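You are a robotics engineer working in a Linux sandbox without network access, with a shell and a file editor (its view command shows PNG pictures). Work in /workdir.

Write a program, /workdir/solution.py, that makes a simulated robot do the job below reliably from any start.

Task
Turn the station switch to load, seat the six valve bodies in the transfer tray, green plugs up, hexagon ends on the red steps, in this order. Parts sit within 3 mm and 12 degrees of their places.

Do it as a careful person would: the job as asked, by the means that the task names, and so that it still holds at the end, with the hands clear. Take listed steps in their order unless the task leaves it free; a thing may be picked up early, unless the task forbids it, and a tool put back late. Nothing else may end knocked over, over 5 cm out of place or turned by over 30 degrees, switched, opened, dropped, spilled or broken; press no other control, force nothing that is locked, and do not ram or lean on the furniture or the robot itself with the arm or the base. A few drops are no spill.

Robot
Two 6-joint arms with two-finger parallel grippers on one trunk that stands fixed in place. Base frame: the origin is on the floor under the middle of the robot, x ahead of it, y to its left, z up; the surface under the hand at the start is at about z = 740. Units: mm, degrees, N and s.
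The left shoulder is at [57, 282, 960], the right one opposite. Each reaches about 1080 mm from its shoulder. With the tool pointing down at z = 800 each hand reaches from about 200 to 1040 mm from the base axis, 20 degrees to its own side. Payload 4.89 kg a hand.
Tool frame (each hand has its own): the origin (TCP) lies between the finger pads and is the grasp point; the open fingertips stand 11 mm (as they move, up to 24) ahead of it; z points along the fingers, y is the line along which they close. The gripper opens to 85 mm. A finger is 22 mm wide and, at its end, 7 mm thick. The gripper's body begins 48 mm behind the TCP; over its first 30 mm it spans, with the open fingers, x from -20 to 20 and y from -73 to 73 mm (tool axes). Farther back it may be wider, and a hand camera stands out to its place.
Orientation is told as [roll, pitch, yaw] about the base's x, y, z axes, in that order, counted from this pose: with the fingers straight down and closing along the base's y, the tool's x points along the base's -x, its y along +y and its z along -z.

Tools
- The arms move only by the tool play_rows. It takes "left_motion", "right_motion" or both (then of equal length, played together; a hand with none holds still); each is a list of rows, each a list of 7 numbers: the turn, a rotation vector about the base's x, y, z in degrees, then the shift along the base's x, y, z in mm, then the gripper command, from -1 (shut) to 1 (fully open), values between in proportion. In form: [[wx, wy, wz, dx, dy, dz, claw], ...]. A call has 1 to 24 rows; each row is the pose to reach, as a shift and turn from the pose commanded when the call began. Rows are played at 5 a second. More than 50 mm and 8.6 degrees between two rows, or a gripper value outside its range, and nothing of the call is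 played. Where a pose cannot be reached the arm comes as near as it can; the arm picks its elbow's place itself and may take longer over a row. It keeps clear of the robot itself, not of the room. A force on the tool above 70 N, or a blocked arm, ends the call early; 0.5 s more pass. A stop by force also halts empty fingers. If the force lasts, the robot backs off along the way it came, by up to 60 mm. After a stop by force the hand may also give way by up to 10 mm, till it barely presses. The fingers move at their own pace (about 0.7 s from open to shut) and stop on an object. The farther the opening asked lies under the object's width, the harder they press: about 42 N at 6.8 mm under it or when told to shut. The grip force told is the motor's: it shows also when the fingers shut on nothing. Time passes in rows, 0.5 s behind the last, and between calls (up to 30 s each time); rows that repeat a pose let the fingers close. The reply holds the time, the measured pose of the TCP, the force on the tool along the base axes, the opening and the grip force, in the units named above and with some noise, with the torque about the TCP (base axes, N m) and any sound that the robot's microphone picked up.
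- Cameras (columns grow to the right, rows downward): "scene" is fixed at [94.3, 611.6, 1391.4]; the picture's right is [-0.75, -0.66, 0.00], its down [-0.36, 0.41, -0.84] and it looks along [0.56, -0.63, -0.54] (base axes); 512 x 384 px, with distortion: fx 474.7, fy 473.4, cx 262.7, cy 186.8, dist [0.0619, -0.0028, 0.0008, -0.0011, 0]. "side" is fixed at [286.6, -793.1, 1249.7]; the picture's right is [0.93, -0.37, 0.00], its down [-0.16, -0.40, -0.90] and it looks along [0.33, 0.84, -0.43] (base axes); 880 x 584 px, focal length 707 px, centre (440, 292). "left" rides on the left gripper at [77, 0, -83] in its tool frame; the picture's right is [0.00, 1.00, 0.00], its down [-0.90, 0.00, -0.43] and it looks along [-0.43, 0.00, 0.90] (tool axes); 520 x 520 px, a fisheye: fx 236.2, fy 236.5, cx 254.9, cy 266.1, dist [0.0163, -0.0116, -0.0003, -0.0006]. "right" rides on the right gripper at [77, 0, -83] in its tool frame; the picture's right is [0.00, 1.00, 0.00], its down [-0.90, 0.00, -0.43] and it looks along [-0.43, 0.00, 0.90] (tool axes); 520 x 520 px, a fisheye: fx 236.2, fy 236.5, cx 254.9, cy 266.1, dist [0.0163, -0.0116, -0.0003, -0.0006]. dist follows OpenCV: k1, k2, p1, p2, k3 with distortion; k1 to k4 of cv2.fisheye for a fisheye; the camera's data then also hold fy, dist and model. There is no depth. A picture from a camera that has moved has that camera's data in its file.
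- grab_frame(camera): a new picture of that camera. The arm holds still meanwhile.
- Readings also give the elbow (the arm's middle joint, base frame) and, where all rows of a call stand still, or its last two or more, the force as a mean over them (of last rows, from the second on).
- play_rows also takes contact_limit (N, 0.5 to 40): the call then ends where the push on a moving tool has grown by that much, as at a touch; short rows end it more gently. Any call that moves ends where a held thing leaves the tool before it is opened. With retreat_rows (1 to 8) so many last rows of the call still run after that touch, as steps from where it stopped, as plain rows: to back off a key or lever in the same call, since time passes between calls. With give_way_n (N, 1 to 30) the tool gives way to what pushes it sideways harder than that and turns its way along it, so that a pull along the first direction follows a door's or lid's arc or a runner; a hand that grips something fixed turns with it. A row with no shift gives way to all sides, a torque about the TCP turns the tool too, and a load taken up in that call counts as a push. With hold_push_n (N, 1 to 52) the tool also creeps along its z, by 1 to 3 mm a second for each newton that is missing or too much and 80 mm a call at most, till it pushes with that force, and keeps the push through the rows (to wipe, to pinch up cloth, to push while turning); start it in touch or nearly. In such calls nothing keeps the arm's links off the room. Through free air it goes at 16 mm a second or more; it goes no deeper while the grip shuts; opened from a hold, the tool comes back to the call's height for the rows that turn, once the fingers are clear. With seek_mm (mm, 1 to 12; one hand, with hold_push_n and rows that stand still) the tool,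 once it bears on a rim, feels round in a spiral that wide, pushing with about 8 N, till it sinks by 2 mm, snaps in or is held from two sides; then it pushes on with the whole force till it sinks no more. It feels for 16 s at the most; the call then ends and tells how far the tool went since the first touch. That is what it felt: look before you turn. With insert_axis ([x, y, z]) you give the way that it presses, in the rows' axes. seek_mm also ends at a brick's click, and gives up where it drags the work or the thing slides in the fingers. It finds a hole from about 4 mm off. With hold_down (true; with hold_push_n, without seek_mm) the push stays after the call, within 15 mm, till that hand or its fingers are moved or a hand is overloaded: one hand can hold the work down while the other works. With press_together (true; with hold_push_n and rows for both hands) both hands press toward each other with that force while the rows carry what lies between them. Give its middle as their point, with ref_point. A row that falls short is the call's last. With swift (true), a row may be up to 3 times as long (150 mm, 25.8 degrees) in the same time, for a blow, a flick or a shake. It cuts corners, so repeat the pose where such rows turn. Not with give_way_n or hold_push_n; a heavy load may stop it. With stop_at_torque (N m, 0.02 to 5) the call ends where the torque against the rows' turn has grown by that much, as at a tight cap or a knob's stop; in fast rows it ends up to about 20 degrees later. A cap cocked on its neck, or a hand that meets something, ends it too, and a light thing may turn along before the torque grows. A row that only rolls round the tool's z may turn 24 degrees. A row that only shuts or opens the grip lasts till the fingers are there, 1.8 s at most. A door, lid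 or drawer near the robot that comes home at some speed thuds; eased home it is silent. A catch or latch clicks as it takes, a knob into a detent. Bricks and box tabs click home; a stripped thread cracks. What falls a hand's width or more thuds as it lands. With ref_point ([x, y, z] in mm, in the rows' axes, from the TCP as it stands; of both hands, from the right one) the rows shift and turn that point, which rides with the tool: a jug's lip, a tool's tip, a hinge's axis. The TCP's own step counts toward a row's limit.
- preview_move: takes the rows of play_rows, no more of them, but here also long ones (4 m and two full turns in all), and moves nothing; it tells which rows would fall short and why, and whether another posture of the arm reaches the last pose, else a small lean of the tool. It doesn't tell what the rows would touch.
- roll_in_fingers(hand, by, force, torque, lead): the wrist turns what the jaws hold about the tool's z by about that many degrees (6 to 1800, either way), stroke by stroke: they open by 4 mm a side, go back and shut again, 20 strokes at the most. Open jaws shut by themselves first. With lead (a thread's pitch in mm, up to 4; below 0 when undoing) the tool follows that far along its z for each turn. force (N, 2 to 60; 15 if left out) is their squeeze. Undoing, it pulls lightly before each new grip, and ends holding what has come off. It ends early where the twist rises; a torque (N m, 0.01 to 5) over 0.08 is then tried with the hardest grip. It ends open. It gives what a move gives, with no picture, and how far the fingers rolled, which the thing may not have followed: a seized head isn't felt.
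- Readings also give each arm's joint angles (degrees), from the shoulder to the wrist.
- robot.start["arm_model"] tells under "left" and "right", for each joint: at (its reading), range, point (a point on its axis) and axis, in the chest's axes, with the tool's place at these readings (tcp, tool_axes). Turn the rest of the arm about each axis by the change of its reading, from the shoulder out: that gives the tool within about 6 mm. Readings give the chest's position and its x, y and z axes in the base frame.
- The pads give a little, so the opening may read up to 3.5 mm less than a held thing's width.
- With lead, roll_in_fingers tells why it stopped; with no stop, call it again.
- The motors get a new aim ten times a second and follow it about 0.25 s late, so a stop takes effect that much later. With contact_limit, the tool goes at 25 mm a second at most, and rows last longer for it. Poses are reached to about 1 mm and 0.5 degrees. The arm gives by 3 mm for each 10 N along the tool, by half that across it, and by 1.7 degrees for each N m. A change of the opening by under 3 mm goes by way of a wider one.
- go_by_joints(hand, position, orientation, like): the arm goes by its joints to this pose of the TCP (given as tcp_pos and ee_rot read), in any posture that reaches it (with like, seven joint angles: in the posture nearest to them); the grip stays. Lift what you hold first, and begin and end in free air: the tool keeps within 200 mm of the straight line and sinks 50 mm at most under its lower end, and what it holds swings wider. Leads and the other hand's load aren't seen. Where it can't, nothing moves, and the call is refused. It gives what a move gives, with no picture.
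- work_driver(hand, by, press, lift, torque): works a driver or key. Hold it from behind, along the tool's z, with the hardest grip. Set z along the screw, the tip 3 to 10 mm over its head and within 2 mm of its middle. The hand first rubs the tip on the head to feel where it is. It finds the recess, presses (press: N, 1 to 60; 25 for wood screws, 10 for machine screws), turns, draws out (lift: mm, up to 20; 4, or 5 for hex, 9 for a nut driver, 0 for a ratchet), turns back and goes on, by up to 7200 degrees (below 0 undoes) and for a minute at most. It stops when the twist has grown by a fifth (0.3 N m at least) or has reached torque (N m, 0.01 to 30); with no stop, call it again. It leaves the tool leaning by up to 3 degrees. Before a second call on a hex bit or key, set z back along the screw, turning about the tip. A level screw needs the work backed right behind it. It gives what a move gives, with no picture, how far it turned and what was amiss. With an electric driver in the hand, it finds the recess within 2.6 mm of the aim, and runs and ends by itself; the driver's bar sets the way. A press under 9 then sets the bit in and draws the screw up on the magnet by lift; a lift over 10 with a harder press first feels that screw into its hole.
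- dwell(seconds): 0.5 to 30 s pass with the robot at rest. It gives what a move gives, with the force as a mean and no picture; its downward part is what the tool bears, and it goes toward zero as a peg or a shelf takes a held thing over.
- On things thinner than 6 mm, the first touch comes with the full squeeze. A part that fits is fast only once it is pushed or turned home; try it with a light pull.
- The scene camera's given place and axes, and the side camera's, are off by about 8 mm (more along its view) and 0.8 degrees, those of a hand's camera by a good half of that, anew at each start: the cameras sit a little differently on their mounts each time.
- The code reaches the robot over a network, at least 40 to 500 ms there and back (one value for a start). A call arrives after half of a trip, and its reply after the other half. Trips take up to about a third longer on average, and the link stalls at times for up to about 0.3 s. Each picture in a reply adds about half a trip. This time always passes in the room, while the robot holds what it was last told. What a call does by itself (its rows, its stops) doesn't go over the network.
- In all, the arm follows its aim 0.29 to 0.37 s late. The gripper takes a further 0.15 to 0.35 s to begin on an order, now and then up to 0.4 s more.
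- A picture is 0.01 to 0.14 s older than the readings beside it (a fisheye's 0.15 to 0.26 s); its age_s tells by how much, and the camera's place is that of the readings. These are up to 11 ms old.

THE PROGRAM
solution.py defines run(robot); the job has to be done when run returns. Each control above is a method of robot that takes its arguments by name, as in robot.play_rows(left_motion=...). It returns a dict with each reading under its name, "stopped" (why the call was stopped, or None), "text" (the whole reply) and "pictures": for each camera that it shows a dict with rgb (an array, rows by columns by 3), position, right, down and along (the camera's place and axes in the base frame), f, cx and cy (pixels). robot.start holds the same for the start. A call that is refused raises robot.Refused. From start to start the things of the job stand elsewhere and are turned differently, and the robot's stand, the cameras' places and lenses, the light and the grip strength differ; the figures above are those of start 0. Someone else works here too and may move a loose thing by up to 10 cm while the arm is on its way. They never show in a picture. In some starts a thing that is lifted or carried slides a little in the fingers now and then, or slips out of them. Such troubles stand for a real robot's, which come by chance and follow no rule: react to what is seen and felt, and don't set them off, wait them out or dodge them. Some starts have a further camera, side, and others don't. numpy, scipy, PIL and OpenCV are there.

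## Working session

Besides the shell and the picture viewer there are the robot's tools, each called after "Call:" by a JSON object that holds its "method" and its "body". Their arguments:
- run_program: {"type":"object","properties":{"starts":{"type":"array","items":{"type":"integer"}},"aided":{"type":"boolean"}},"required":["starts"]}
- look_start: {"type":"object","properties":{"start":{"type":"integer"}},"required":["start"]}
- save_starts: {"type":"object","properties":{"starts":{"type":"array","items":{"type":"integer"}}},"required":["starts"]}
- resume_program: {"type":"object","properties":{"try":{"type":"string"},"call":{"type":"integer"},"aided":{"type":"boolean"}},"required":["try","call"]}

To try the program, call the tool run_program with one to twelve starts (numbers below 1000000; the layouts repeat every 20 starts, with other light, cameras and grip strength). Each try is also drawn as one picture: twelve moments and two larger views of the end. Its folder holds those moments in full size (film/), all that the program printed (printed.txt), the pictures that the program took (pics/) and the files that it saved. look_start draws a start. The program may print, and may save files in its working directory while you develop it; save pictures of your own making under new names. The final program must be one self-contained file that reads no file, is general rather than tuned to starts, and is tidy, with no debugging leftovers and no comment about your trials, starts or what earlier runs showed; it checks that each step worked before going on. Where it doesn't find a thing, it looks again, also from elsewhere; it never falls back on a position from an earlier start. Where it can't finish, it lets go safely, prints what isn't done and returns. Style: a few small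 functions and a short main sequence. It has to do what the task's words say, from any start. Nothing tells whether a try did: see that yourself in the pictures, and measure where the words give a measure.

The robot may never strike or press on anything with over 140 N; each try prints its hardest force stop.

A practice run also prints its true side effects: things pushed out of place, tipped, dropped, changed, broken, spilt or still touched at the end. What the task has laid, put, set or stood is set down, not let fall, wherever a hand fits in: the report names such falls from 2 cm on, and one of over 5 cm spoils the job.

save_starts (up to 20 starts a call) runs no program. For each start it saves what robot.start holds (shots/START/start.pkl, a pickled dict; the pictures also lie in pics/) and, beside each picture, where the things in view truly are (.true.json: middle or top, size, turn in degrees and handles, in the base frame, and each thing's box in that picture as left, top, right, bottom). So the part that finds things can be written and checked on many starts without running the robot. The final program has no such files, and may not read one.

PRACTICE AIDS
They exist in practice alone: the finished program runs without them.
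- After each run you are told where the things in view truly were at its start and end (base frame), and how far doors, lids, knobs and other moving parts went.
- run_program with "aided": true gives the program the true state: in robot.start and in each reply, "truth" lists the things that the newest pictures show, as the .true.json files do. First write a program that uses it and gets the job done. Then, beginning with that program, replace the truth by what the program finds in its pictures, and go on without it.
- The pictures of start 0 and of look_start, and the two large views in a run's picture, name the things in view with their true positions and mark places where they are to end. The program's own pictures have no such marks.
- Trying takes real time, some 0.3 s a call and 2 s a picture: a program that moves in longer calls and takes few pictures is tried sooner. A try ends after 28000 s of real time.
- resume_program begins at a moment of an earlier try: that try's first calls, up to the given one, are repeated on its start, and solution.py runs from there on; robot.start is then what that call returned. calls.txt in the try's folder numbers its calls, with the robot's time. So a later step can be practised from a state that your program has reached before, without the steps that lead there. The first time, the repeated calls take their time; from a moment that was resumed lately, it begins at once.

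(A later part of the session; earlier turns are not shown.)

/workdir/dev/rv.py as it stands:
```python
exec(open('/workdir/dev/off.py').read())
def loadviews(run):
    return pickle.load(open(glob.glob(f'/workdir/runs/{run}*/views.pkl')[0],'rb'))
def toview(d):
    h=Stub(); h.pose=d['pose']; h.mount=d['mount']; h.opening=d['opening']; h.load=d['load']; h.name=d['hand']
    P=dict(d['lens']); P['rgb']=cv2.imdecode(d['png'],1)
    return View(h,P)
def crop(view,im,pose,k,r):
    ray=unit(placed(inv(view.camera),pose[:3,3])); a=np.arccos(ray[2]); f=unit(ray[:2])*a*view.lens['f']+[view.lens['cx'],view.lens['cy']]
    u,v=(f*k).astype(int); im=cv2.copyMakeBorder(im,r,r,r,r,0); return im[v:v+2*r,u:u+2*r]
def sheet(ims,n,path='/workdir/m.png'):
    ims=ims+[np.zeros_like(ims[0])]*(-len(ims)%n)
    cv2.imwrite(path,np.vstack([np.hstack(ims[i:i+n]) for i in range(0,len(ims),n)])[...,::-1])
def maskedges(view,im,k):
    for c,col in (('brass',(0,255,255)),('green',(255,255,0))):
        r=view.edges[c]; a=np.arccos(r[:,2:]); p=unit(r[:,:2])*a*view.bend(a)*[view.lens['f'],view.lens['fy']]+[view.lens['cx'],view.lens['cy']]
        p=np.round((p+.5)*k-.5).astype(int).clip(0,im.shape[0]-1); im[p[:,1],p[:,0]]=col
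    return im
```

```bash
cd /workdir && cat dev/log.py dev/drop.py dev/sum.sh dev/edit.py; ls runs | tail -20; tail -50 runs/022_start15/log.txt | cut -c1-260
```

```text
# ================= development logging
import pickle, time, traceback
np.set_printoptions(precision=1, suppress=True, linewidth=200)
LOG = dict(n=0, calls=0, t=0, truth=None, views=[], bench=None)
def _yaw(T): return np.degrees(np.arctan2(T[1, 0], T[0, 0]))
def _fmt(T): return f"({T[0,3]:.1f},{T[1,3]:.1f},{T[2,3]:.1f} y{_yaw(T):.1f} t{np.degrees(np.arccos(np.clip(abs(T[2,2]),0,1))) if T[2,2]<-.45 and 0 else np.degrees(np.arccos(np.clip(T[2,2],-1,1))):.1f})"
def _tv(T):
    if not LOG['truth']: return ''
    c = placed(T, np.array([0, 0, 8.5])); V = [t for t in LOG['truth'] if 'valve' in t['name']]
    if not V: return ''
    t = min(V, key=lambda t: norm(c - t['centre']))
    return f" err{c - t['centre']} dy{(_yaw(T) - t['yaw'] + 180) % 360 - 180:.1f} tt{t['tilt']}"
_f = []
def say(*a):
    if not _f: _f.append(open('log.txt', 'w'))
    print(f"[{LOG['t']:.0f}s c{LOG['calls']} p{LOG['n']}]", *a, flush=True, file=_f[0])
class Spy:
    def __init__(s, r): s.r = r; s.start = r.start; s.Refused = r.Refused
    def __getattr__(s, k):
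        def f(**kw):
            r = getattr(s.r, k)(**kw); LOG['calls'] += 1; LOG['t'] = r.get('time', LOG['t'])
            if k == 'play_rows': LOG['text'] = r['text']
            if k == 'grab_frame': LOG['truth'] = r.get('truth')
            heard = [l for l in r['text'].split('\n') if 'heard' in l]
            if r.get('stopped') or heard:
                h = 'left' if 'left_motion' in kw else 'right'
                say('   ', k, 'feel' if 'contact_limit' in kw else '', (r.get('stopped') or '')[:110], heard or '', r[h + '_tcp_pos'], 'F', r[h + '_ft_force'], 'w', r[h + '_width'], r[h + '_grip_force'])
            return r
        return f
_look = Hand.look
def look(self):
    v = _look(self); b = LOG['bench']
    LOG['views'].append(dict(hand=self.name, pose=self.pose, mount=self.mount, opening=self.opening, load=self.load, call=LOG['calls'], truth=LOG['truth'],
        lens={k: x for k, x in v.lens.items() if k != 'rgb'}, png=cv2.imencode('.png', v.lens['rgb'])[1], tray=b.tray, box=b.box, board=b.board,
        loose=list(b.loose), seated=list(b.seated), unclear=list(b.unclear)))
    LOG['n'] += 1
    return v
Hand.look = look
_binit = Bench.__init__
def binit(self, r): _binit(self, r); LOG['bench'] = self
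Bench.__init__ = binit
def wrapf(name, after):
    f = globals().get(name)
    if f is None: return
    def g(*a, **k):
        t0 = time.process_time(); old = [getattr(x, 'load', None) for x in a]
        try: r = f(*a, **k)
        except Trouble as e:
            say(name, 'TROUBLE', e); raise
        s = after(r, a, old)
        if s is not None: say(name, s, f'cpu {time.process_time() - t0:.1f}')
        return r
    globals()[name] = g
def _tray():
    b = LOG['bench']; t = [t for t in LOG['truth'] or [] if 'tray' in t['name']]
    return _fmt(b.tray) + (f" true {t[0]['centre'][:2]} {t[0]['yaw']}" if t else '')
_lst = lambda L: ' '.join(f'{_fmt(v)}{_tv(v)}' for v in L)
wrapf('find_station', lambda r, a, o: f"tray {_tray()} box {_fmt(a[0].box)} board {_fmt(a[0].board)}")
wrapf('calibrate', lambda r, a, o: f"{a[1].name} mount {a[1].mount[:3,3]} tray {_tray()}")
wrapf('turn_switch', lambda r, a, o: f"box {_fmt(a[0].box)}")
wrapf('take_stock', lambda r, a, o: f'seated {len(a[0].seated)} unclear {[p[:2,3].round().tolist() for p in a[0].unclear]} loose ' + _lst(a[0].loose))
wrapf('check_tray', lambda r, a, o: f"tray {_tray()} seated " + ' '.join(f"{min((step_between(np.eye(4), inv(a[0].tray @ s) @ v) for s in SEATS), key=norm)}" for v in a[0].seated + list(filter(a[0].over_tray, a[0].loose))) + f" n{len(a[0].seated)}")
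wrapf('plan', lambda r, a, o: 'NONE' if r is None else f"{r.hand.name} valve {_fmt(r.valve)} grasp w{r.grasp.width} x{(r.grasp.pose @ [0,0,15,1])[0]:.0f} cost{r.cost:.0f} tilt{np.degrees(np.arccos(np.clip(-(r.valve @ r.grasp.pose)[2,2],-1,1))):.0f} -> {_fmt(r.target)}")
wrapf('pick_up', lambda r, a, o: f"width {a[1].opening}")
wrapf('check_grip', lambda r, a, o: f"fit {step_between(o[0], inv(a[0].pose) @ (q := fit_valve([a[1]], a[0].pose @ o[0], IN_GRIP, a[0].pose)).pose)} {q.score:.2f} w{a[0].opening} change {step_between(o[0], a[0].load)} like {likeness(a[1], a[0].pose @ a[0].load):.2f}{_tv(a[0].pose @ a[0].load)}")
_follow = Hand.follow
def follow(self, poses):
    try: _follow(self, poses)
    except Trouble as e:
        if 'held' in str(e): say('HELDUP', self.name, self.pose[:3, 3], 'miss', step_between(poses[-1], self.pose), len(poses), 'roll', round(roll_of(self.posture(self.pose), self.pose)), 'stretch', round(self.posture(self.pose).stretch), LOG['text'][:700].replace('\n', ' | '))
        raise
Hand.follow = follow
_press = Hand.press
def press(self):
    _press(self); b = LOG['bench']; v = self.pose @ self.load; seat = min((b.tray @ s for s in SEATS), key=lambda s: apart(s, v))
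    say('    press', step_between(np.eye(4), inv(seat) @ v) if b.over_tray(v) else _fmt(v), 'w', self.opening)
Hand.press = press
wrapf('survey', lambda r, a, o: None)
wrapf('put_aside', lambda r, a, o: 'ASIDE')
wrapf('set_down', lambda r, a, o: f"tray {_tray()}")
def _any(r, a, o):
    LOG['views'][-1]['search'] = (a[1], a[2], tuple(r))
    return f"at {a[1][:2,3]} score {r.score:.2f} {_lst([r.pose])} each {[round(float(likeness(v, r.pose)), 2) for v in a[0]]}"
wrapf('any_valve_near', _any)
_run = run
def run(robot):
    try: _run(Spy(robot))
    except Exception: traceback.print_exc(); raise
    finally:
        say('end cpu', round(time.process_time())); pickle.dump(LOG['views'], open('views.pkl', 'wb'))

# ---- practice only: open the fingers on the way, to exercise the recovery
import random
DROPS = dict(left=5, rng=random.Random())
_set_down = set_down
def set_down(bench, hand, target):
    r = DROPS['rng']
    if DROPS['left'] and r.random() < .45:
        DROPS['left'] -= 1
        goal = ABOVE @ target @ inv(hand.load)
        part = r.choice([1, 1, .9, .8, .5, 0])
        if part:
            goal[:3, 3] = hand.pose[:3, 3] + part * (goal[:3, 3] - hand.pose[:3, 3]) + [r.gauss(0, 20), r.gauss(0, 20), 0]
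            goal[2, 3] = max(goal[2, 3], (ABOVE @ target @ inv(hand.load))[2, 3])
            with contextlib.suppress(Trouble): bench.travel(hand, goal)
            if hand.load is None: raise Trouble('slipped out')
        hand.release(); say('DROP at', hand.pose[:3, 3])
        raise Trouble('dropped on purpose')
    return _set_down(bench, hand, target)
#!/bin/sh
# troubles and searches of the runs that match
for d in /workdir/runs/$1*; do echo "== ${d##*/}"; grep -E "${2:-any_valve|TROUBLE|DROP|stopped|HELDUP|NONE}" $d/log.txt | grep -vE "on purpose|slipped out" | sed 's/any_valve_near//; s/play_rows//; s/; the commanded pose[^[]*//; s/cpu.*//; s/ each .*//; s/^\[[0-9]*s /[/; s/  */ /g; s/stopped in row//; s/the held thing left the tool/SLIP/; s/ F \[.*//' | cut -c1-${3:-150}; done
def edit(p, *pairs):
    s=open(p).read()
    for a,b in pairs:
        if isinstance(a,tuple):
            i=s.index(a[0]); j=s.index(a[1],i) if a[1] else len(s); s=s[:i]+b+s[j:]
        else:
            assert a in s,(p,a); s=s.replace(a,b)
    open(p,'w').write(s)
014_start11
014_start2
014_start6
014_start7
014_start8
014_start9
019_start11
019_start33
019_start42
019_start77
019_start8
019_start89
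020_start0
021_start33
022_start14
022_start15
022_start16
022_start17
022_start33
022_start7
[8s c5 p1] find_station tray (630.4,99.0,740.0 y9.2 t0.0) true [628.0, 94.0] -171.0 box (644.5,336.0,740.0 y0.2 t0.0) board (832.7,6.3,740.0 y1.5 t0.0) cpu 1.1
[34s c17 p5] calibrate left mount [ 80.1  -0.3 -87.5] tray (627.8,94.4,740.0 y8.8 t0.0) true [628.0, 94.0] -171.0 cpu 5.8
[57s c25 p6]     play_rows   ['heard: click, click'] [624.6, 335.8, 824.9] F [-2.1, 6.3, -0.1] w 8.8 14.6
[68s c31 p7] turn_switch box (643.0,334.5,740.0 y-0.1 t0.0) cpu 0.3
[100s c46 p11] calibrate right mount [ 73.8   2.8 -79.7] tray (627.9,94.3,740.0 y8.9 t0.0) true [628.0, 94.0] -171.0 cpu 5.8
[114s c52 p13] take_stock seated 0 unclear [] loose (791.0,-125.6,761.0 y82.1 t0.0) err[0.  0.4 0.5] dy0.1 tt0 (692.5,-135.3,761.0 y141.1 t0.0) err[0.5 0.7 0.5] dy0.1 tt0 cpu 0.5
[114s c52 p13] take_stock seated 0 unclear [] loose (791.0,-125.6,761.0 y82.1 t0.0) err[0.  0.4 0.5] dy0.1 tt0 (692.5,-135.3,761.0 y141.1 t0.0) err[0.5 0.7 0.5] dy0.1 tt0 cpu 0.2
[114s c52 p13] check_tray tray (627.7,94.3,740.0 y8.9 t0.0) true [628.0, 94.0] -171.0 seated  n0 cpu 2.5
[120s c55 p14] take_stock seated 0 unclear [] loose (791.0,-125.6,761.0 y82.1 t0.0) err[0.  0.4 0.5] dy0.1 tt0 (692.5,-135.3,761.0 y141.1 t0.0) err[0.5 0.7 0.5] dy0.1 tt0 (475.2,-106.8,761.0 y-6.8 t0.0) err[-0.8 -0.8  0.5] dy0.2 tt0 (791.0,-213.6,761.0 y93.0 t
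[120s c55 p14] plan right valve (692.5,-135.3,761.0 y141.1 t0.0) grasp w42 x9 cost-1 tilt0 -> (558.5,46.4,771.0 y98.9 t0.0) cpu 2.1
[134s c59 p15] take_stock seated 0 unclear [] loose (790.4,-127.1,761.0 y81.5 t0.0) err[-0.6 -1.1  0.5] dy-0.5 tt0 (692.2,-136.7,761.0 y141.1 t0.0) err[ 0.2 -0.7  0.5] dy0.1 tt0 (475.2,-106.8,761.0 y-6.8 t0.0) err[-0.8 -0.8  0.5] dy0.2 tt0 (792.0,-213.7,761.0 
[146s c64 p15] pick_up width 41.6 cpu 1.0
[150s c66 p15] DROP at [507.4 123.5 872.8]
[161s c73 p17] take_stock seated 0 unclear [] loose (790.4,-127.1,761.0 y81.5 t0.0) err[-0.6 -1.1  0.5] dy-0.5 tt0 (475.2,-106.8,761.0 y-6.8 t0.0) err[-0.8 -0.8  0.5] dy0.2 tt0 (792.0,-213.7,761.0 y92.8 t0.0) err[-1.  -0.7  0.5] dy-0.2 tt0 (738.7,-370.6,761.0 
[161s c73 p17] take_stock seated 0 unclear [] loose (790.4,-127.1,761.0 y81.5 t0.0) err[-0.6 -1.1  0.5] dy-0.5 tt0 (475.2,-106.8,761.0 y-6.8 t0.0) err[-0.8 -0.8  0.5] dy0.2 tt0 (792.0,-213.7,761.0 y92.8 t0.0) err[-1.  -0.7  0.5] dy-0.2 tt0 (738.7,-370.6,761.0 
[161s c73 p17] check_tray tray (627.9,94.4,740.0 y8.8 t0.0) true [628.0, 94.0] -171.0 seated  n0 cpu 3.1
[168s c76 p18] take_stock seated 0 unclear [] loose (790.4,-127.1,761.0 y81.5 t0.0) err[-0.6 -1.1  0.5] dy-0.5 tt0 (475.2,-106.8,761.0 y-6.8 t0.0) err[-0.8 -0.8  0.5] dy0.2 tt0 (792.0,-213.7,761.0 y92.8 t0.0) err[-1.  -0.7  0.5] dy-0.2 tt0 (738.7,-370.6,761.0 
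[173s c79 p19] take_stock seated 0 unclear [] loose (790.4,-127.1,761.0 y81.5 t0.0) err[-0.6 -1.1  0.5] dy-0.5 tt0 (475.2,-106.8,761.0 y-6.8 t0.0) err[-0.8 -0.8  0.5] dy0.2 tt0 (792.0,-213.7,761.0 y92.8 t0.0) err[-1.  -0.7  0.5] dy-0.2 tt0 (738.7,-370.6,761.0 
[179s c82 p20] take_stock seated 0 unclear [] loose (790.4,-127.1,761.0 y81.5 t0.0) err[-0.6 -1.1  0.5] dy-0.5 tt0 (475.2,-106.8,761.0 y-6.8 t0.0) err[-0.8 -0.8  0.5] dy0.2 tt0 (792.0,-213.7,761.0 y92.8 t0.0) err[-1.  -0.7  0.5] dy-0.2 tt0 (738.7,-370.6,761.0 
[185s c85 p21] take_stock seated 0 unclear [] loose (790.4,-127.1,761.0 y81.5 t0.0) err[-0.6 -1.1  0.5] dy-0.5 tt0 (475.2,-106.8,761.0 y-6.8 t0.0) err[-0.8 -0.8  0.5] dy0.2 tt0 (792.0,-213.7,761.0 y92.8 t0.0) err[-1.  -0.7  0.5] dy-0.2 tt0 (738.7,-370.6,761.0 
[191s c88 p22] take_stock seated 0 unclear [] loose (790.4,-127.1,761.0 y81.5 t0.0) err[-0.6 -1.1  0.5] dy-0.5 tt0 (475.2,-106.8,761.0 y-6.8 t0.0) err[-0.8 -0.8  0.5] dy0.2 tt0 (792.0,-213.7,761.0 y92.8 t0.0) err[-1.  -0.7  0.5] dy-0.2 tt0 (738.7,-370.6,761.0 
[196s c91 p23] take_stock seated 0 unclear [] loose (790.4,-127.1,761.0 y81.5 t0.0) err[-0.6 -1.1  0.5] dy-0.5 tt0 (475.2,-106.8,761.0 y-6.8 t0.0) err[-0.8 -0.8  0.5] dy0.2 tt0 (792.0,-213.7,761.0 y92.8 t0.0) err[-1.  -0.7  0.5] dy-0.2 tt0 (738.7,-370.6,761.0 
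[207s c95 p24] take_stock seated 0 unclear [[385.0, 66.0]] loose (790.4,-127.1,761.0 y81.5 t0.0) err[-0.6 -1.1  0.5] dy-0.5 tt0 (475.2,-106.8,761.0 y-6.8 t0.0) err[-0.8 -0.8  0.5] dy0.2 tt0 (792.0,-213.7,761.0 y92.8 t0.0) err[-1.  -0.7  0.5] dy-0.2 tt0 (738.7,
[229s c105 p27] any_valve_near at [385.4  66.4] score 0.73 (393.0,72.4,767.0 y-142.1 t89.5) err[-0.6 -0.1  0. ] dy150.9 tt90 each [0.86, 0.58, 0.76] cpu 9.0
[229s c105 p27] plan right valve (393.0,72.4,767.0 y-142.1 t89.5) grasp w42 x11 cost2 tilt62 -> (558.6,46.6,771.0 y98.8 t0.0) cpu 0.3
[246s c109 p28] take_stock seated 0 unclear [] loose (790.4,-127.1,761.0 y81.5 t0.0) err[-0.6 -1.1  0.5] dy-0.5 tt0 (475.2,-106.8,761.0 y-6.8 t0.0) err[-0.8 -0.8  0.5] dy0.2 tt0 (792.0,-213.7,761.0 y92.8 t0.0) err[-1.  -0.7  0.5] dy-0.2 tt0 (738.7,-370.6,761.0
[258s c114 p28] pick_up width 42.1 cpu 0.7
[267s c117 p28] DROP at [489.3  91.5 872.7]
[280s c124 p30] take_stock seated 0 unclear [] loose (790.4,-127.1,761.0 y81.5 t0.0) err[-0.6 -1.1  0.5] dy-0.5 tt0 (475.2,-106.8,761.0 y-6.8 t0.0) err[-0.8 -0.8  0.5] dy0.2 tt0 (792.0,-213.7,761.0 y92.8 t0.0) err[-1.  -0.7  0.5] dy-0.2 tt0 (738.7,-370.6,761.0
[280s c124 p30] take_stock seated 0 unclear [] loose (790.4,-127.1,761.0 y81.5 t0.0) err[-0.6 -1.1  0.5] dy-0.5 tt0 (475.2,-106.8,761.0 y-6.8 t0.0) err[-0.8 -0.8  0.5] dy0.2 tt0 (792.0,-213.7,761.0 y92.8 t0.0) err[-1.  -0.7  0.5] dy-0.2 tt0 (738.7,-370.6,761.0
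[280s c124 p30] check_tray tray (628.1,94.3,740.0 y8.8 t0.0) true [628.0, 94.0] -171.0 seated  n0 cpu 3.3
[288s c127 p31] take_stock seated 0 unclear [] loose (790.4,-127.1,761.0 y81.5 t0.0) err[-0.6 -1.1  0.5] dy-0.5 tt0 (475.2,-106.8,761.0 y-6.8 t0.0) err[-0.8 -0.8  0.5] dy0.2 tt0 (792.0,-213.7,761.0 y92.8 t0.0) err[-1.  -0.7  0.5] dy-0.2 tt0 (738.7,-370.6,761.0
[293s c130 p32] take_stock seated 0 unclear [] loose (790.4,-127.1,761.0 y81.5 t0.0) err[-0.6 -1.1  0.5] dy-0.5 tt0 (475.2,-106.8,761.0 y-6.8 t0.0) err[-0.8 -0.8  0.5] dy0.2 tt0 (792.0,-213.7,761.0 y92.8 t0.0) err[-1.  -0.7  0.5] dy-0.2 tt0 (738.7,-370.6,761.0
[298s c133 p33] take_stock seated 0 unclear [] loose (790.4,-127.1,761.0 y81.5 t0.0) err[-0.6 -1.1  0.5] dy-0.5 tt0 (475.2,-106.8,761.0 y-6.8 t0.0) err[-0.8 -0.8  0.5] dy0.2 tt0 (792.0,-213.7,761.0 y92.8 t0.0) err[-1.  -0.7  0.5] dy-0.2 tt0 (738.7,-370.6,761.0
[304s c136 p34] take_stock seated 0 unclear [[316.0, 10.0]] loose (790.4,-127.1,761.0 y81.5 t0.0) err[-0.6 -1.1  0.5] dy-0.5 tt0 (475.2,-106.8,761.0 y-6.8 t0.0) err[-0.8 -0.8  0.5] dy0.2 tt0 (792.0,-213.7,761.0 y92.8 t0.0) err[-1.  -0.7  0.5] dy-0.2 tt0 (738.7
[323s c145 p37] any_valve_near at [316.    9.7] score 0.79 (326.4,20.2,760.9 y-131.9 t110.5) err[ 0.5  0.5 -0.1] dy0.1 tt112 each [0.81, 0.83, 0.75] cpu 9.4
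[323s c145 p37] plan right valve (326.4,20.2,760.9 y-131.9 t110.5) grasp w54 x-0 cost8 tilt60 -> (640.0,-80.0,761.0 y120.0 t0.0) cpu 0.9
[342s c148 p37] HELDUP right [321.2  26.8 853.2] miss [ 3.2 -0.9  1.   3.7 -1.  -2. ] 17 roll -53 stretch 495 time: 340.0 | left_tcp_pos: [419.1, 558.8, 1095.7] | left_ee_rot: [-0.1, 0.0, 0.1] | left_ft_force: [-0.8, 0.0, 0.4] | left_torque: [0.0, 0.0, 0.01] |
[342s c148 p37] pick_up TROUBLE the arm was held up
[352s c151 p37] end cpu 59
```

```bash
cd /workdir && grep HELDUP runs/022_start15/log.txt; tail -8 runs/022_start15/calls.txt | cut -c1-400; cat runs/022_start15/printed.txt | cut -c1-400 | tail; ls runs/022_start15
```

```text
[342s c148 p37] HELDUP right [321.2  26.8 853.2] miss [ 3.2 -0.9  1.   3.7 -1.  -2. ] 17 roll -53 stretch 495 time: 340.0 | left_tcp_pos: [419.1, 558.8, 1095.7] | left_ee_rot: [-0.1, 0.0, 0.1] | left_ft_force: [-0.8, 0.0, 0.4] | left_torque: [0.0, 0.0, 0.01] | left_width: 84.6 | left_grip_force: 0.0 | left_joint angles: [-41.5, -17.8, 0.0, 111.7, 93.8, 90.0, -41.4] | left_elbow: [-31.7, 329.2, 1364.1] | right_tcp_pos: [321.1, 26.9, 853.2] | right_ee_rot: [-6.9, 58.5, 130.2] | right_ft_force: [-0.4, 0.2, 0.2] | right_torque: [0.0, 0.02, 0.02] | right_width: 67.6 | right_grip_force: 0.0 | right_joint angles: [66.6, 32.7, 0.0, 105.6, 110.9, 144.2, -53.2] | right_elbow: [145.3, -204.9, 1315.2] | right hand out of reach, approached as far as the arm can: row 17 (row 17: the arm would meet the other arm; short by 4.0 mm and 4.0 degrees) | r
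144 322.6 s dwell
145 323.0 s grab_frame
146 335.5 s play_rows
147 340.0 s play_rows
148 342.0 s dwell
149 343.6 s play_rows
150 349.6 s play_rows
151 351.5 s play_rows
Looking again: dropped on purpose
Looking again: dropped on purpose
Looking again: the arm was held up
Not done: row 1 steps farther than a row can; nothing moved; 0 of 6 valves are seated.
calls.txt
film
film.png
log.txt
pics
printed.txt
solution.py
views.pkl
```

```bash
cd /workdir && dev/sum.sh 022_start16 "any_valve|TROUBLE|DROP|stopped|HELDUP|NONE|plan " 190
```

```text
== 022_start16
[c55 p14] plan right valve (923.7,-129.8,761.0 y-153.9 t0.0) grasp w42 x9 cost-1 tilt0 -> (758.5,-80.1,771.0 y-177.2 t0.0) 
[c60 p15] pick_up TROUBLE things do not lie as they did
[c77 p20] at [1051. -82.1] score -0.23 (1038.8,-81.9,790.3 y-149.6 t26.4) err[110.3 47.8 28.9] dy2.4 tt0
[c77 p20] plan right valve (555.7,-271.2,761.0 y-93.3 t0.0) grasp w42 x9 cost-1 tilt0 -> (758.6,-80.4,771.0 y-177.2 t0.0) 
[c87 p21] DROP at [ 558.3 -280.3 860.5]
[c97 p24] plan right valve (637.1,-225.4,761.0 y29.1 t0.0) grasp w42 x9 cost-1 tilt0 -> (758.8,-80.3,771.0 y-177.2 t0.0) 
[c109 p25] DROP at [760.3 -80.1 870.9]
[c125 p30] at [778.8 -90.9] score 0.82 (772.1,-80.5,776.8 y-178.4 t14.0) err[0. 0.5 0. ] dy-0.4 tt14
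[c125 p30] plan right valve (772.1,-80.5,776.8 y-178.4 t14.0) grasp w42 x8 cost1 tilt0 -> (758.4,-80.3,771.0 y-177.2 t0.0) 
[c153 p35] plan right valve (721.0,-497.3,761.0 y-38.3 t0.0) grasp w42 x9 cost-1 tilt0 -> (755.0,-4.3,771.0 y-177.2 t0.0) 
[c181 p40] plan right valve (556.4,-130.7,761.0 y-168.8 t0.0) grasp w42 x9 cost-1 tilt0 -> (751.3,71.1,771.0 y-177.2 t0.0) 
[c192 p41] DROP at [752.2 71.9 869.9]
[c199 p43] plan right valve (846.3,-343.3,761.0 y-35.7 t0.0) grasp w42 x9 cost-1 tilt0 -> (678.3,67.7,771.0 y2.8 t0.0) 
[c210 p44] DROP at [ 769. -146.2 873. ]
[c226 p49] at [ 830.4 -130.3] score 0.82 (835.9,-123.0,761.1 y-122.3 t110.0) err[ 0.6 -0.3 0.2] dy-0.3 tt112
[c226 p49] plan right valve (835.9,-123.0,761.1 y-122.3 t110.0) grasp w54 x0 cost9 tilt2 -> (520.0,-40.0,761.0 y0.0 t112.0) 
[c254 p54] plan right valve (520.0,-40.0,761.0 y0.0 t112.0) grasp w54 x0 cost8 tilt62 -> (520.0,-40.0,761.0 y0.0 t0.0) 
[c291 p62] at [361.7 101.9] score -0.50 (375.4,121.3,783.9 y160.2 t158.2) err[-146.6 163.5 7. ] dy160.2 tt0
[c291 p62] plan right valve (560.6,-271.0,761.0 y-94.1 t0.0) grasp w42 x9 cost-1 tilt0 -> (678.1,67.6,771.0 y2.9 t0.0) 
[c318 p67] plan right valve (520.0,-40.0,761.0 y0.0 t0.0) grasp w42 x9 cost-1 tilt0 -> (681.9,-8.2,771.0 y2.9 t0.0) 
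[c329 p68] DROP at [693.4 -27.9 870. ]
[c345 p73] at [690.2 -2.8] score 0.81 (682.0,-2.6,773.1 y0.8 t93.1) err[-0.2 -0.1 0.7] dy-0.2 tt93
[c345 p73] plan right valve (924.2,-130.6,761.0 y-152.7 t0.0) grasp w42 x10 cost1 tilt14 -> (685.7,-84.1,771.0 y3.0 t0.0) 
[c355 p74] pick_up TROUBLE the fingers did not close on the valve as they should
[c373 p79] at [1058.2 -76.9] score -0.16 (1057.4,-80.5,797.6 y-90.5 t65.5) err[112.6 -43.2 32.1] dy42.5 tt0
[c382 p82] at [1054.7 55.3] score -0.09 (1046.4,43.5,782.5 y60.5 t90.7) err[116.8 76.4 13.4] dy-166.5 tt0
[c391 p85] at [692. -2.6] score 0.82 (682.1,-2.7,773.0 y0.8 t92.5) err[-0. -0.2 0.6] dy-0.2 tt93
[c391 p85] plan right valve (936.0,-37.9,761.0 y-133.0 t0.0) grasp w42 x10 cost1 tilt14 -> (685.7,-84.0,771.0 y2.9 t0.0) 
[c428 p93] at [691.9 -3.2] score 0.81 (682.0,-2.7,773.2 y0.7 t92.3) err[-0.2 -0.2 0.8] dy-0.3 tt93
[c428 p93] plan left valve (682.0,-2.7,773.2 y0.7 t92.3) grasp w54 x0 cost13 tilt57 -> (520.0,-40.0,761.0 y0.0 t0.0) 
[c435 p94] feel  8 (left hand): the force on the tool changed by as much as was asked[681.7, 6.8, 793.4]
[c435 p94] pick_up TROUBLE something is in the way of the fingers
[c453 p99] at [684.4 -6.5] score 0.79 (682.0,-2.6,772.8 y0.8 t92.5) err[-0.2 -0.1 0.4] dy-0.2 tt94
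[c453 p99] plan right valve (682.0,-2.6,772.8 y0.8 t92.5) grasp w54 x0 cost13 tilt43 -> (520.0,-40.0,761.0 y0.0 t0.0) 
[c459 p100] feel  8 (right hand): the force on the tool changed by as much as was asked[682.6, 6.3, 800.3]
[c459 p100] pick_up TROUBLE something is in the way of the fingers
[c476 p105] at [691.6 -3.5] score 0.80 (682.1,-2.5,773.0 y0.8 t92.5) err[-0. -0. 0.6] dy-0.2 tt94
[c476 p105] plan right valve (682.1,-2.5,773.0 y0.8 t92.5) grasp w54 x0 cost13 tilt43 -> (520.0,-40.0,761.0 y0.0 t0.0) 
[c483 p106] feel  3 (right hand): the force on the tool changed by as much as was asked[681.7, 6.8, 785.5]
[c483 p106] pick_up TROUBLE something is in the way of the fingers
[c500 p111] at [690.1 -2.8] score 0.80 (682.1,-2.7,772.8 y0.8 t92.8) err[-0.1 -0.2 0.4] dy-0.2 tt94
[c500 p111] plan left valve (682.1,-2.7,772.8 y0.8 t92.8) grasp w54 x0 cost14 tilt58 -> (520.0,-40.0,761.0 y0.0 t0.0) 
[c505 p112] pick_up TROUBLE things do not lie as they did
[c522 p117] at [684.6 -6.3] score 0.81 (682.1,-2.6,773.3 y0.9 t92.8) err[-0.1 -0.1 0.8] dy-0.1 tt94
[c522 p117] plan right valve (682.1,-2.6,773.3 y0.9 t92.8) grasp w54 x0 cost16 tilt43 -> (520.0,-40.0,761.0 y0.0 t0.0) 
[c528 p118] feel  8 (right hand): the force on the tool changed by as much as was asked[683.0, 7.5, 800.6]
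[c528 p118] pick_up TROUBLE something is in the way of the fingers
[c545 p123] at [690.7 -3. ] score 0.82 (682.1,-2.8,773.1 y0.7 t91.9) err[-0. -0.3 0.9] dy-0.3 tt94
[c545 p123] plan right valve (682.1,-2.8,773.1 y0.7 t91.9) grasp w54 x0 cost14 tilt30 -> (520.0,-40.0,761.0 y0.0 t0.0) 
[c552 p124] feel  3 (right hand): the force on the tool changed by as much as was asked[682.6, 3.5, 788.4]
[c552 p124] pick_up TROUBLE something is in the way of the fingers
[c569 p129] at [690.8 -2.9] score 0.81 (681.9,-2.6,772.8 y0.7 t92.7) err[-0.2 -0.1 0.4] dy-0.3 tt94
[c569 p129] plan right valve (756.0,-6.5,769.9 y-176.5 t0.7) grasp w42 x9 cost3 tilt1 -> (754.8,-4.9,771.0 y-177.1 t0.0) 
[c594 p135] at [691.1 -3.4] score 0.82 (682.0,-2.7,773.1 y0.9 t92.9) err[-0.1 -0.2 0.6] dy-0.1 tt94
[c594 p135] plan right valve (682.0,-2.7,773.1 y0.9 t92.9) grasp w54 x0 cost16 tilt43 -> (520.0,-40.0,761.0 y0.0 t0.0) 
[c601 p136] feel  3 (right hand): the force on the tool changed by as much as was asked[681.7, 6.0, 784.3]
[c601 p136] pick_up TROUBLE something is in the way of the fingers
[c618 p141] at [691.5 -3.4] score 0.81 (682.0,-2.6,772.8 y0.7 t92.8) err[-0.1 -0.1 0.4] dy-0.3 tt94
[c618 p141] plan left valve (682.0,-2.6,772.8 y0.7 t92.8) grasp w54 x0 cost17 tilt58 -> (520.0,-40.0,761.0 y0.0 t0.0) 
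[c625 p142] feel  8 (left hand): the force on the tool changed by as much as was asked[681.5, 4.5, 793.2]
[c625 p142] pick_up TROUBLE something is in the way of the fingers
[c643 p147] at [685.7 -6.1] score 0.80 (681.9,-2.7,773.0 y0.8 t92.6) err[-0.2 -0.2 0.6] dy-0.2 tt94
[c643 p147] plan left valve (681.9,-2.7,773.0 y0.8 t92.6) grasp w54 x0 cost17 tilt58 -> (520.0,-40.0,761.0 y0.0 t0.0) 
[c648 p148] pick_up TROUBLE things do not lie as they did
[c665 p153] at [685.4 -6.2] score 0.81 (682.0,-2.6,773.3 y0.9 t92.8) err[-0.2 -0.1 0.9] dy-0.1 tt94
[c665 p153] plan right valve (682.0,-2.6,773.3 y0.9 t92.8) grasp w54 x0 cost19 tilt43 -> (520.0,-40.0,761.0 y0.0 t0.0) 
[c701 p161] at [361.1 95.6] score -0.50 (359.2,100.3,777.2 y79.4 t141.3) err[-158.1 148.1 1.5] dy79.4 tt0
[c701 p161] plan right valve (520.0,-40.0,761.0 y0.0 t0.0) grasp w42 x9 cost-1 tilt0 -> (681.6,-8.2,771.0 y2.9 t0.0) 
```

```bash
cd /workdir && for s in 33 17 14 7; do dev/sum.sh 022_start$s "any_valve|TROUBLE|DROP|stopped|HELDUP|NONE|plan .*(t[1-9]|cost[0-9][0-9])" 170; done
```

```text
== 022_start33
[c95 p20] DROP at [829.6 86.4 871.1]
[c102 p22] plan right valve (838.9,66.3,769.7 y-177.1 t1.1) grasp w42 x10 cost4 tilt13 -> (837.7,69.9,771.0 y-176.4 t0.0) 
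[c130 p28] at [836.5 57.6] score 0.85 (828.9,61.0,776.0 y-141.5 t63.4) err[ 0.5 -0.1 -1.2] dy-0.5 tt64
[c169 p36] at [827. 49.9] score 0.85 (828.5,61.0,776.2 y-141.2 t63.3) err[ 0.2 -0. -0.9] dy-0.2 tt64
[c195 p42] at [834.4 52.8] score 0.82 (828.8,61.0,775.9 y-141.1 t63.4) err[ 0.5 0. -1.2] dy-0.1 tt64
[c207 p46] at [ 652.5 -232.3] score 0.39 (651.1,-234.5,774.6 y-137.2 t122.4) err[ -3.9 -15.7 12. ] dy-118.2 tt112
[c219 p50] at [ 647. -230.8] score 0.36 (651.0,-236.7,778.2 y-131.9 t127.3) err[ -3.9 -17.4 15. ] dy-112.9 tt112
[c231 p54] at [ 656.2 -230. ] score 0.39 (651.3,-234.3,774.4 y-136.0 t121.8) err[ -3.7 -15.5 11.9] dy-117.0 tt112
[c243 p58] at [ 655.4 -235.2] score 0.32 (649.6,-233.3,773.4 y31.9 t99.7) err[ 1.1 -17.6 14. ] dy50.9 tt112
[c255 p62] at [ 654.8 -231.9] score 0.38 (653.4,-233.6,766.7 y28.3 t96.8) err[-4.7 -7.5 7.7] dy47.3 tt112
[c267 p66] at [ 655.2 -220.8] score 0.38 (650.0,-230.7,771.9 y45.4 t116.9) err[-7.5 -7.7 10. ] dy64.4 tt112
[c281 p70] at [ 656.5 -224.4] score 0.39 (651.0,-233.7,772.3 y39.7 t112.0) err[-6.9 -9.6 11.1] dy58.7 tt112
[c298 p75] at [ 654.8 -228.4] score 0.40 (651.2,-234.7,774.1 y-136.3 t122.6) err[ -3.8 -15.8 11.5] dy-117.3 tt112
[c315 p80] at [ 652.2 -229.9] score 0.38 (651.6,-234.1,775.3 y-134.1 t123.4) err[ -3.2 -15.4 12.6] dy-115.1 tt112
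[c329 p84] at [ 650.9 -231.8] score 0.80 (647.5,-232.1,760.8 y-19.2 t110.2) err[ 0.1 -0.6 -0.2] dy-0.2 tt112
[c329 p84] plan right valve (647.5,-232.1,760.8 y-19.2 t110.2) grasp w54 x0 cost9 tilt60 -> (600.0,-80.0,761.0 y0.0 t0.0) 
[c342 p86] set_down TROUBLE the valve cannot be put where it was meant to go
[c369 p93] at [832.9 50.7] score 0.82 (828.6,60.8,776.1 y-141.0 t63.4) err[ 0.3 -0.2 -1.1] dy-0.0 tt64
[c369 p93] plan right valve (600.0,-80.0,761.0 y0.0 t60.0) grasp w17 x6 cost5 tilt60 -> (764.6,65.7,771.0 y3.5 t0.0) 
[c375 p94] feel  8 (right hand): the force on the tool changed by as much as was asked[605.8, -40.0, 802.7]
[c375 p94] pick_up TROUBLE something is in the way of the fingers
[c392 p99] at [832.8 51.1] score 0.83 (828.6,61.0,775.8 y-141.2 t63.5) err[ 0.3 -0. -1.4] dy-0.2 tt64
[c392 p99] plan right valve (600.0,-80.0,761.0 y0.0 t60.0) grasp w17 x6 cost7 tilt60 -> (764.7,65.5,771.0 y3.5 t0.0) 
[c396 p100] pick_up TROUBLE things do not lie as they did
[c412 p105] at [610.8 -59. ] score 0.81 (602.0,-61.1,760.0 y0.3 t110.9) err[-0. -0.1 -1. ] dy0.3 tt112
[c421 p108] at [832.7 49.2] score 0.82 (828.6,60.9,776.3 y-141.2 t63.2) err[ 0.3 -0.1 -0.9] dy-0.2 tt64
[c421 p108] plan right valve (602.0,-61.1,760.0 y0.3 t110.9) grasp w54 x0 cost9 tilt61 -> (600.0,-80.0,761.0 y0.0 t0.0) 
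[c430 p109]  4 (right hand): SLIP[601.4, -50.8, 852.0]
[c446 p114] at [836. 54.8] score 0.81 (828.8,61.0,775.8 y-141.5 t63.3) err[ 0.5 -0. -1.3] dy-0.5 tt64
[c458 p118] at [ 602.4 -163.5] score 0.76 (592.6,-161.8,760.3 y-6.5 t110.4) err[-0.3 0.3 -0.6] dy-0.5 tt112
[c458 p118] plan right valve (592.6,-161.8,760.3 y-6.5 t110.4) grasp w54 x-0 cost10 tilt48 -> (600.0,-80.0,761.0 y0.0 t0.0) 
[c468 p119] DROP at [ 592.3 -169. 854.2]
[c484 p124] at [832. 49.5] score 0.83 (828.6,61.0,776.2 y-141.0 t63.4) err[ 0.4 -0. -1. ] dy-0.0 tt64
[c496 p128] at [ 561.2 -149. ] score 0.77 (558.9,-144.6,760.3 y-42.9 t109.6) err[-0.5 0.5 -0.6] dy1.1 tt112
[c496 p128] plan right valve (558.9,-144.6,760.3 y-42.9 t109.6) grasp w54 x-0 cost10 tilt48 -> (600.0,-80.0,761.0 y0.0 t0.0) 
[c511 p130] feel  8 (right hand): the force on the tool changed by as much as was asked[599.5, -68.2, 793.5]
[c511 p130] set_down TROUBLE something is in the way of the valve
[c539 p137] at [832.2 48.8] score 0.81 (828.6,61.2,776.1 y-141.2 t63.3) err[ 0.3 0.2 -1.1] dy-0.2 tt64
[c579 p146] at [836. 55.9] score 0.83 (828.4,60.9,776.4 y-141.1 t63.8) err[ 0.1 -0.1 -0.9] dy-0.1 tt64
[c588 p147]  4 (right hand): SLIP[646.4, -284.2, 859.7]
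[c604 p152] at [832.6 49.6] score 0.80 (828.6,61.0,776.2 y-140.9 t63.5) err[ 0.4 0. -1. ] dy0.1 tt64
[c616 p154]  4 (right hand): SLIP[608.6, -79.7, 861.3]
[c632 p159] at [836.3 56.7] score 0.82 (828.7,61.1,776.1 y-141.1 t63.8) err[ 0.5 0. -1.1] dy-0.1 tt64
[c644 p163] at [622.4 -77.1] score 0.84 (613.3,-77.6,759.9 y4.3 t0.7) err[ 0.2 0.5 -0.6] dy0.3 tt0
[c680 p171] at [832. 48.8] score 0.80 (828.5,61.0,776.2 y-140.8 t63.6) err[ 0.2 -0. -1.1] dy0.2 tt64
[c680 p171] plan left valve (613.3,-77.6,759.9 y4.3 t0.7) grasp w42 x9 cost0 tilt1 -> (759.9,140.9,771.0 y3.6 t0.0) 
[c691 p172] DROP at [620.8 -77. 859.7]
[c708 p177] at [826.8 51.1] score 0.81 (828.6,61.0,776.0 y-141.0 t64.0) err[ 0.3 -0. -1.3] dy0.0 tt64
[c751 p186] at [827.1 50.2] score 0.83 (828.4,61.0,776.3 y-140.9 t63.5) err[ 0.1 -0.1 -0.9] dy0.1 tt64
[c751 p186] plan left valve (828.4,61.0,776.3 y-140.9 t63.5) grasp w54 x0 cost15 tilt19 -> (600.0,-80.0,761.0 y120.0 t0.0) 
== 022_start17
[c93 p20] DROP at [ 625.9 -349.2 861.1]
[c112 p26] at [ 745.7 -343.5] score 0.81 (742.4,-330.0,760.2 y-72.5 t34.8) err[ 0. 0.5 -1.8] dy-0.5 tt34
[c112 p26] plan right valve (742.4,-330.0,760.2 y-72.5 t34.8) grasp w54 x0 cost7 tilt0 -> (520.0,80.0,761.0 y30.0 t0.0) 
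[c177 p37] DROP at [679.9 123.7 870.6]
[c193 p42] at [694.3 117.1] score 0.86 (689.4,118.5,780.1 y-170.5 t32.7) err[ 0.2 -0.1 -0.7] dy-0.5 tt33
[c193 p42] plan left valve (689.4,118.5,780.1 y-170.5 t32.7) grasp w17 x6 cost6 tilt33 -> (744.8,166.2,771.0 y-170.1 t0.0) 
[c206 p43] DROP at [745.8 167.5 901.6]
[c213 p45] plan right valve (746.1,162.5,770.6 y-172.4 t0.5) grasp w42 x9 cost2 tilt1 -> (744.8,165.8,771.0 y-170.1 t0.0) 
[c226 p46] DROP at [744.6 155.8 872.6]
[c242 p51] at [741. 172.] score 0.79 (743.9,170.0,770.5 y-170.0 t60.6) err[-0.3 0.3 -0.3] dy-0.0 tt60
[c242 p51] plan right valve (743.9,170.0,770.5 y-170.0 t60.6) grasp w54 x-0 cost11 tilt1 -> (520.0,-80.0,761.0 y30.0 t0.0) 
[c246 p52] pick_up TROUBLE things do not lie as they did
[c262 p57] at [740.2 171.9] score 0.78 (743.9,169.9,771.1 y-171.5 t60.7) err[-0.4 0.2 0.3] dy-1.5 tt60
[c262 p57] plan right valve (743.9,169.9,771.1 y-171.5 t60.7) grasp w54 x-0 cost15 tilt3 -> (520.0,-80.0,761.0 y30.0 t0.0) 
[c272 p58]  15 (right hand): SLIP['heard: thud'] [601.4, -147.8, 1020.6]
[c291 p64] at [529.1 -16. ] score 0.84 (528.9,-7.0,760.7 y-108.8 t110.3) err[ 0.4 0.4 -0.3] dy0.2 tt112
[c291 p64] plan right valve (528.9,-7.0,760.7 y-108.8 t110.3) grasp w54 x0 cost9 tilt60 -> (520.0,-80.0,761.0 y0.0 t0.0) 
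[c304 p66] set_down TROUBLE the valve cannot be put where it was meant to go
[c322 p70] plan right valve (520.0,-80.0,761.0 y0.0 t60.0) grasp w54 x0 cost5 tilt42 -> (520.0,-80.0,761.0 y0.0 t0.0) 
[c326 p71] pick_up TROUBLE things do not lie as they did
[c342 p76] at [529.3 -56.4] score 0.83 (523.1,-55.6,760.6 y-0.2 t110.4) err[ 0.1 0.4 -0.4] dy-0.2 tt112
[c342 p76] plan right valve (523.1,-55.6,760.6 y-0.2 t110.4) grasp w54 x0 cost9 tilt2 -> (520.0,-80.0,761.0 y30.0 t112.0) 
[c369 p81] plan right valve (520.0,-80.0,761.0 y30.0 t112.0) grasp w54 x0 cost8 tilt62 -> (520.0,-80.0,761.0 y0.0 t0.0) 
[c407 p87]  4 (right hand): SLIP[654.3, -142.9, 859.4]
[c427 p91] pick_up TROUBLE the fingers did not close on the valve as they should
[c475 p100]  4 (right hand): SLIP[528.5, -80.7, 860.4]
[c494 p106] at [526.7 -83.5] score 0.86 (522.1,-80.7,760.0 y0.9 t0.6) err[ 0.1 0.4 -0.5] dy-0.1 tt0
[c531 p112]  21 (right hand): SLIP[729.5, 23.2, 868.4]
[c547 p117] at [699.3 -65.5] score 0.81 (692.8,-70.8,761.5 y32.3 t93.4) err[ 0.3 0.4 -0. ] dy-0.7 tt95
[c547 p117] plan right valve (692.8,-70.8,761.5 y32.3 t93.4) grasp w54 x0 cost12 tilt19 -> (680.0,-160.0,761.0 y0.0 t112.0) 
[c574 p122] plan right valve (680.0,-160.0,761.0 y0.0 t112.0) grasp w54 x0 cost10 tilt62 -> (680.0,-160.0,761.0 y0.0 t0.0) 
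[c602 p127] plan right valve (521.1,-78.2,760.0 y0.6 t0.6) grasp w42 x9 cost-1 tilt1 -> (685.7,79.2,771.0 y9.9 t0.0) 
[c643 p134] feel  8 (right hand): the force on the tool changed by as much as was asked[707.1, 5.5, 811.3]
== 022_start14
[c67 p15] DROP at [761.5 103.3 871.1]
[c83 p20] at [778.2 105.8] score 0.81 (764.5,110.4,781.9 y-110.4 t0.4) err[ 0.4 0.4 -0.6] dy0.6 tt0
[c94 p21] DROP at [757.7 145.1 872. ]
[c110 p26] at [758.6 138.4] score 0.82 (751.2,138.7,775.9 y-126.0 t12.0) err[-0.3 0. -0.8] dy-0.0 tt13
[c110 p26] plan right valve (751.2,138.7,775.9 y-126.0 t12.0) grasp w42 x8 cost2 tilt4 -> (674.5,155.2,771.0 y-108.3 t0.0) 
[c122 p27] DROP at [685.3 134.3 873.6]
[c138 p32] at [680.8 139.3] score 0.87 (677.2,143.9,777.0 y-83.4 t19.3) err[-0.1 -0.4 -0. ] dy-0.4 tt19
[c138 p32] plan right valve (677.2,143.9,777.0 y-83.4 t19.3) grasp w42 x10 cost1 tilt8 -> (818.2,107.5,771.0 y-108.3 t0.0) 
[c204 p43] DROP at [673.6 137.4 870.5]
[c211 p45] plan right valve (678.2,154.9,769.9 y-106.7 t0.7) grasp w42 x9 cost3 tilt1 -> (674.4,155.2,771.0 y-108.4 t0.0) 
[c276 p56] DROP at [733.6 72.4 868.8]
[c283 p58] plan right valve (726.2,61.1,770.3 y72.5 t0.9) grasp w42 x9 cost2 tilt1 -> (723.0,61.6,771.0 y71.6 t0.0) 
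== 022_start7
[c117 p25] feel  8 (right hand): the force on the tool changed by as much as was asked[791.6, -100.2, 797.8]
[c117 p25] pick_up TROUBLE something is in the way of the fingers
[c134 p30] at [941.5 -52.9] score -0.15 (928.7,-87.2,786.7 y-96.5 t48.9) err[110.5 -26.6 23.2] dy127.5 tt0
[c143 p33] at [937.4 84.5] score -0.01 (914.9,82.5,796.1 y64.6 t154.3) err[106.2 143.2 19.5] dy-71.4 tt0
[c152 p36] at [959.8 183.1] score -0.09 (945.7,122.5,782.2 y108.3 t126.2) err[139.3 185.5 8.1] dy-27.7 tt0
[c162 p39] at [958.6 258.7] score -0.50 (956.7,263.4,777.2 y79.4 t141.3) err[148.4 326.2 1.5] dy-56.6 tt0
[c201 p45] DROP at [498.1 26.5 871.3]
[c217 p50] at [534.7 -59.2] score 0.83 (526.2,-48.7,781.5 y-30.2 t135.6) err[-0.1 0.5 -0.6] dy0.8 tt135
[c217 p50] plan right valve (526.2,-48.7,781.5 y-30.2 t135.6) grasp w54 x0 cost9 tilt24 -> (560.0,-200.0,761.0 y0.0 t112.0) 
[c227 p51] DROP at [529.8 -45.5 877.4]
[c243 p56] at [534.3 -60.4] score 0.84 (526.6,-50.8,781.9 y-26.6 t135.7) err[-0.1 -0.4 -0.2] dy0.4 tt135
[c243 p56] plan right valve (526.6,-50.8,781.9 y-26.6 t135.7) grasp w54 x0 cost9 tilt24 -> (560.0,-200.0,761.0 y0.0 t112.0) 
[c271 p61] plan right valve (560.0,-200.0,761.0 y0.0 t112.0) grasp w54 x0 cost10 tilt62 -> (560.0,-200.0,761.0 y0.0 t0.0) 
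[c310 p67] DROP at [469.1 -35.6 871.7]
[c317 p69] plan right valve (469.8,-26.6,770.1 y80.1 t0.7) grasp w42 x9 cost2 tilt1 -> (466.9,-26.1,771.0 y80.1 t0.0) 
[c355 p75] DROP at [685.6 -54.6 869.9]
[c371 p80] at [929.4 61.1] score -0.04 (908.2,69.8,814.7 y146.5 t133.8) err[145.4 115. 50.8] dy63.5 tt112
[c381 p83] at [948.4 149.5] score -0.03 (933.4,114.8,799.8 y-47.3 t51.1) err[160.9 155.7 47.1] dy-130.3 tt112
[c391 p86] at [976.9 266.9] score -0.50 (975.0,271.6,777.2 y79.4 t141.3) err[212.7 315.4 12.5] dy-3.6 tt112
[c401 p89] at [757.1 -37.9] score 0.83 (758.1,-39.3,760.3 y83.4 t110.8) err[ 0. -0.2 -0.8] dy0.4 tt112
[c401 p89] plan right valve (624.9,20.9,770.0 y-99.7 t0.6) grasp w42 x10 cost4 tilt14 -> (629.6,19.9,771.0 y-100.0 t0.0) 
[c428 p94] plan right valve (758.1,-39.3,760.3 y83.4 t110.8) grasp w54 x-0 cost9 tilt1 -> (720.0,-240.0,761.0 y0.0 t112.0) 
[c455 p99] plan right valve (720.0,-240.0,761.0 y0.0 t112.0) grasp w54 x-0 cost8 tilt62 -> (720.0,-240.0,761.0 y0.0 t0.0) 
[c468 p100] DROP at [ 752.6 -231.3 852.9]
[c484 p105] at [ 773.7 -153.4] score 0.81 (775.0,-143.0,760.8 y-92.7 t111.1) err[-0.1 -0.4 -0.3] dy-0.7 tt112
[c484 p105] plan right valve (775.0,-143.0,760.8 y-92.7 t111.1) grasp w54 x0 cost9 tilt1 -> (720.0,-240.0,761.0 y0.0 t112.0) 
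[c511 p110] plan right valve (720.0,-240.0,761.0 y0.0 t112.0) grasp w54 x0 cost8 tilt62 -> (720.0,-240.0,761.0 y0.0 t0.0) 
```

```bash
cd /workdir && cat dev/t21.py; python3 dev/t21.py runs/022_start33:42,43,44,45,81,82; sed -n '/c195 p42/,/c219 p50/p' runs/022_start33/log.txt | cut -c1-420
```

```text
exec(open('dev/rv.py').read())
import sys
ims=[]
for a in sys.argv[1:]:
    run,ns=a.split(':'); D=pickle.load(open(f'runs/{run}/views.pkl','rb'))
    for n in map(int,ns.split(',')):
        n%=len(D); d=D[n]; v=toview(d); nx=D[min(n+1,len(D)-1)]
        P=[(p,VALVE['brass'],(255,0,255)) for p in list(nx['loose'])+[e['search'][2][1] for e in D[n:n+3] if 'search' in e]]
        if d['load'] is not None: P+=[(d['pose']@d['load'],VALVE['brass'],(0,255,255))]
        im=draw(v,P)[:440].copy(); cv2.putText(im,str(n),(5,25),0,.9,(255,255,0),2); ims.append(im)
sheet(ims,4)
[411s c195 p42] any_valve_near at [834.4  52.8] score 0.82 (828.8,61.0,775.9 y-141.1 t63.4) err[ 0.5  0.  -1.2] dy-0.1 tt64 each [0.74, 0.84, 0.87] cpu 8.7
[424s c198 p43] take_stock seated 2 unclear [[652.0, -232.0]] loose (866.5,-260.0,761.0 y71.3 t0.0) err[-0.5  0.   0.5] dy0.3 tt0 (640.3,-278.3,761.0 y-33.7 t0.0) err[0.3 2.7 0.5] dy-9.7 tt0 (828.8,61.0,775.9 y-141.1 t63.4) err[ 0.5  0.  -1.2] dy-0.1 tt64 cpu 0.6
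[438s c207 p46] any_valve_near at [ 652.5 -232.3] score 0.39 (651.1,-234.5,774.6 y-137.2 t122.4) err[ -3.9 -15.7  12. ] dy-118.2 tt112 each [0.38, 0.42, 0.38] cpu 8.6
[450s c210 p47] take_stock seated 2 unclear [[647.0, -231.0]] loose (866.5,-260.0,761.0 y71.3 t0.0) err[-0.5  0.   0.5] dy0.3 tt0 (640.3,-278.3,761.0 y-33.7 t0.0) err[0.3 2.7 0.5] dy-9.7 tt0 (828.8,61.0,775.9 y-141.1 t63.4) err[ 0.5  0.  -1.2] dy-0.1 tt64 cpu 0.4
[462s c219 p50] any_valve_near at [ 647.  -230.8] score 0.36 (651.0,-236.7,778.2 y-131.9 t127.3) err[ -3.9 -17.4  15. ] dy-112.9 tt112 each [0.38, 0.39, 0.31] cpu 6.6Traceback (most recent call last):
  File "/workdir/dev/t21.py", line 5, in <module>
    run,ns=a.split(':'); D=pickle.load(open(f'runs/{run}/views.pkl','rb'))
                                       ~~~~^^^^^^^^^^^^^^^^^^^^^^^^^^^^^^
FileNotFoundError: [Errno 2] No such file or directory: 'runs/runs/022_start33/views.pkl'
```

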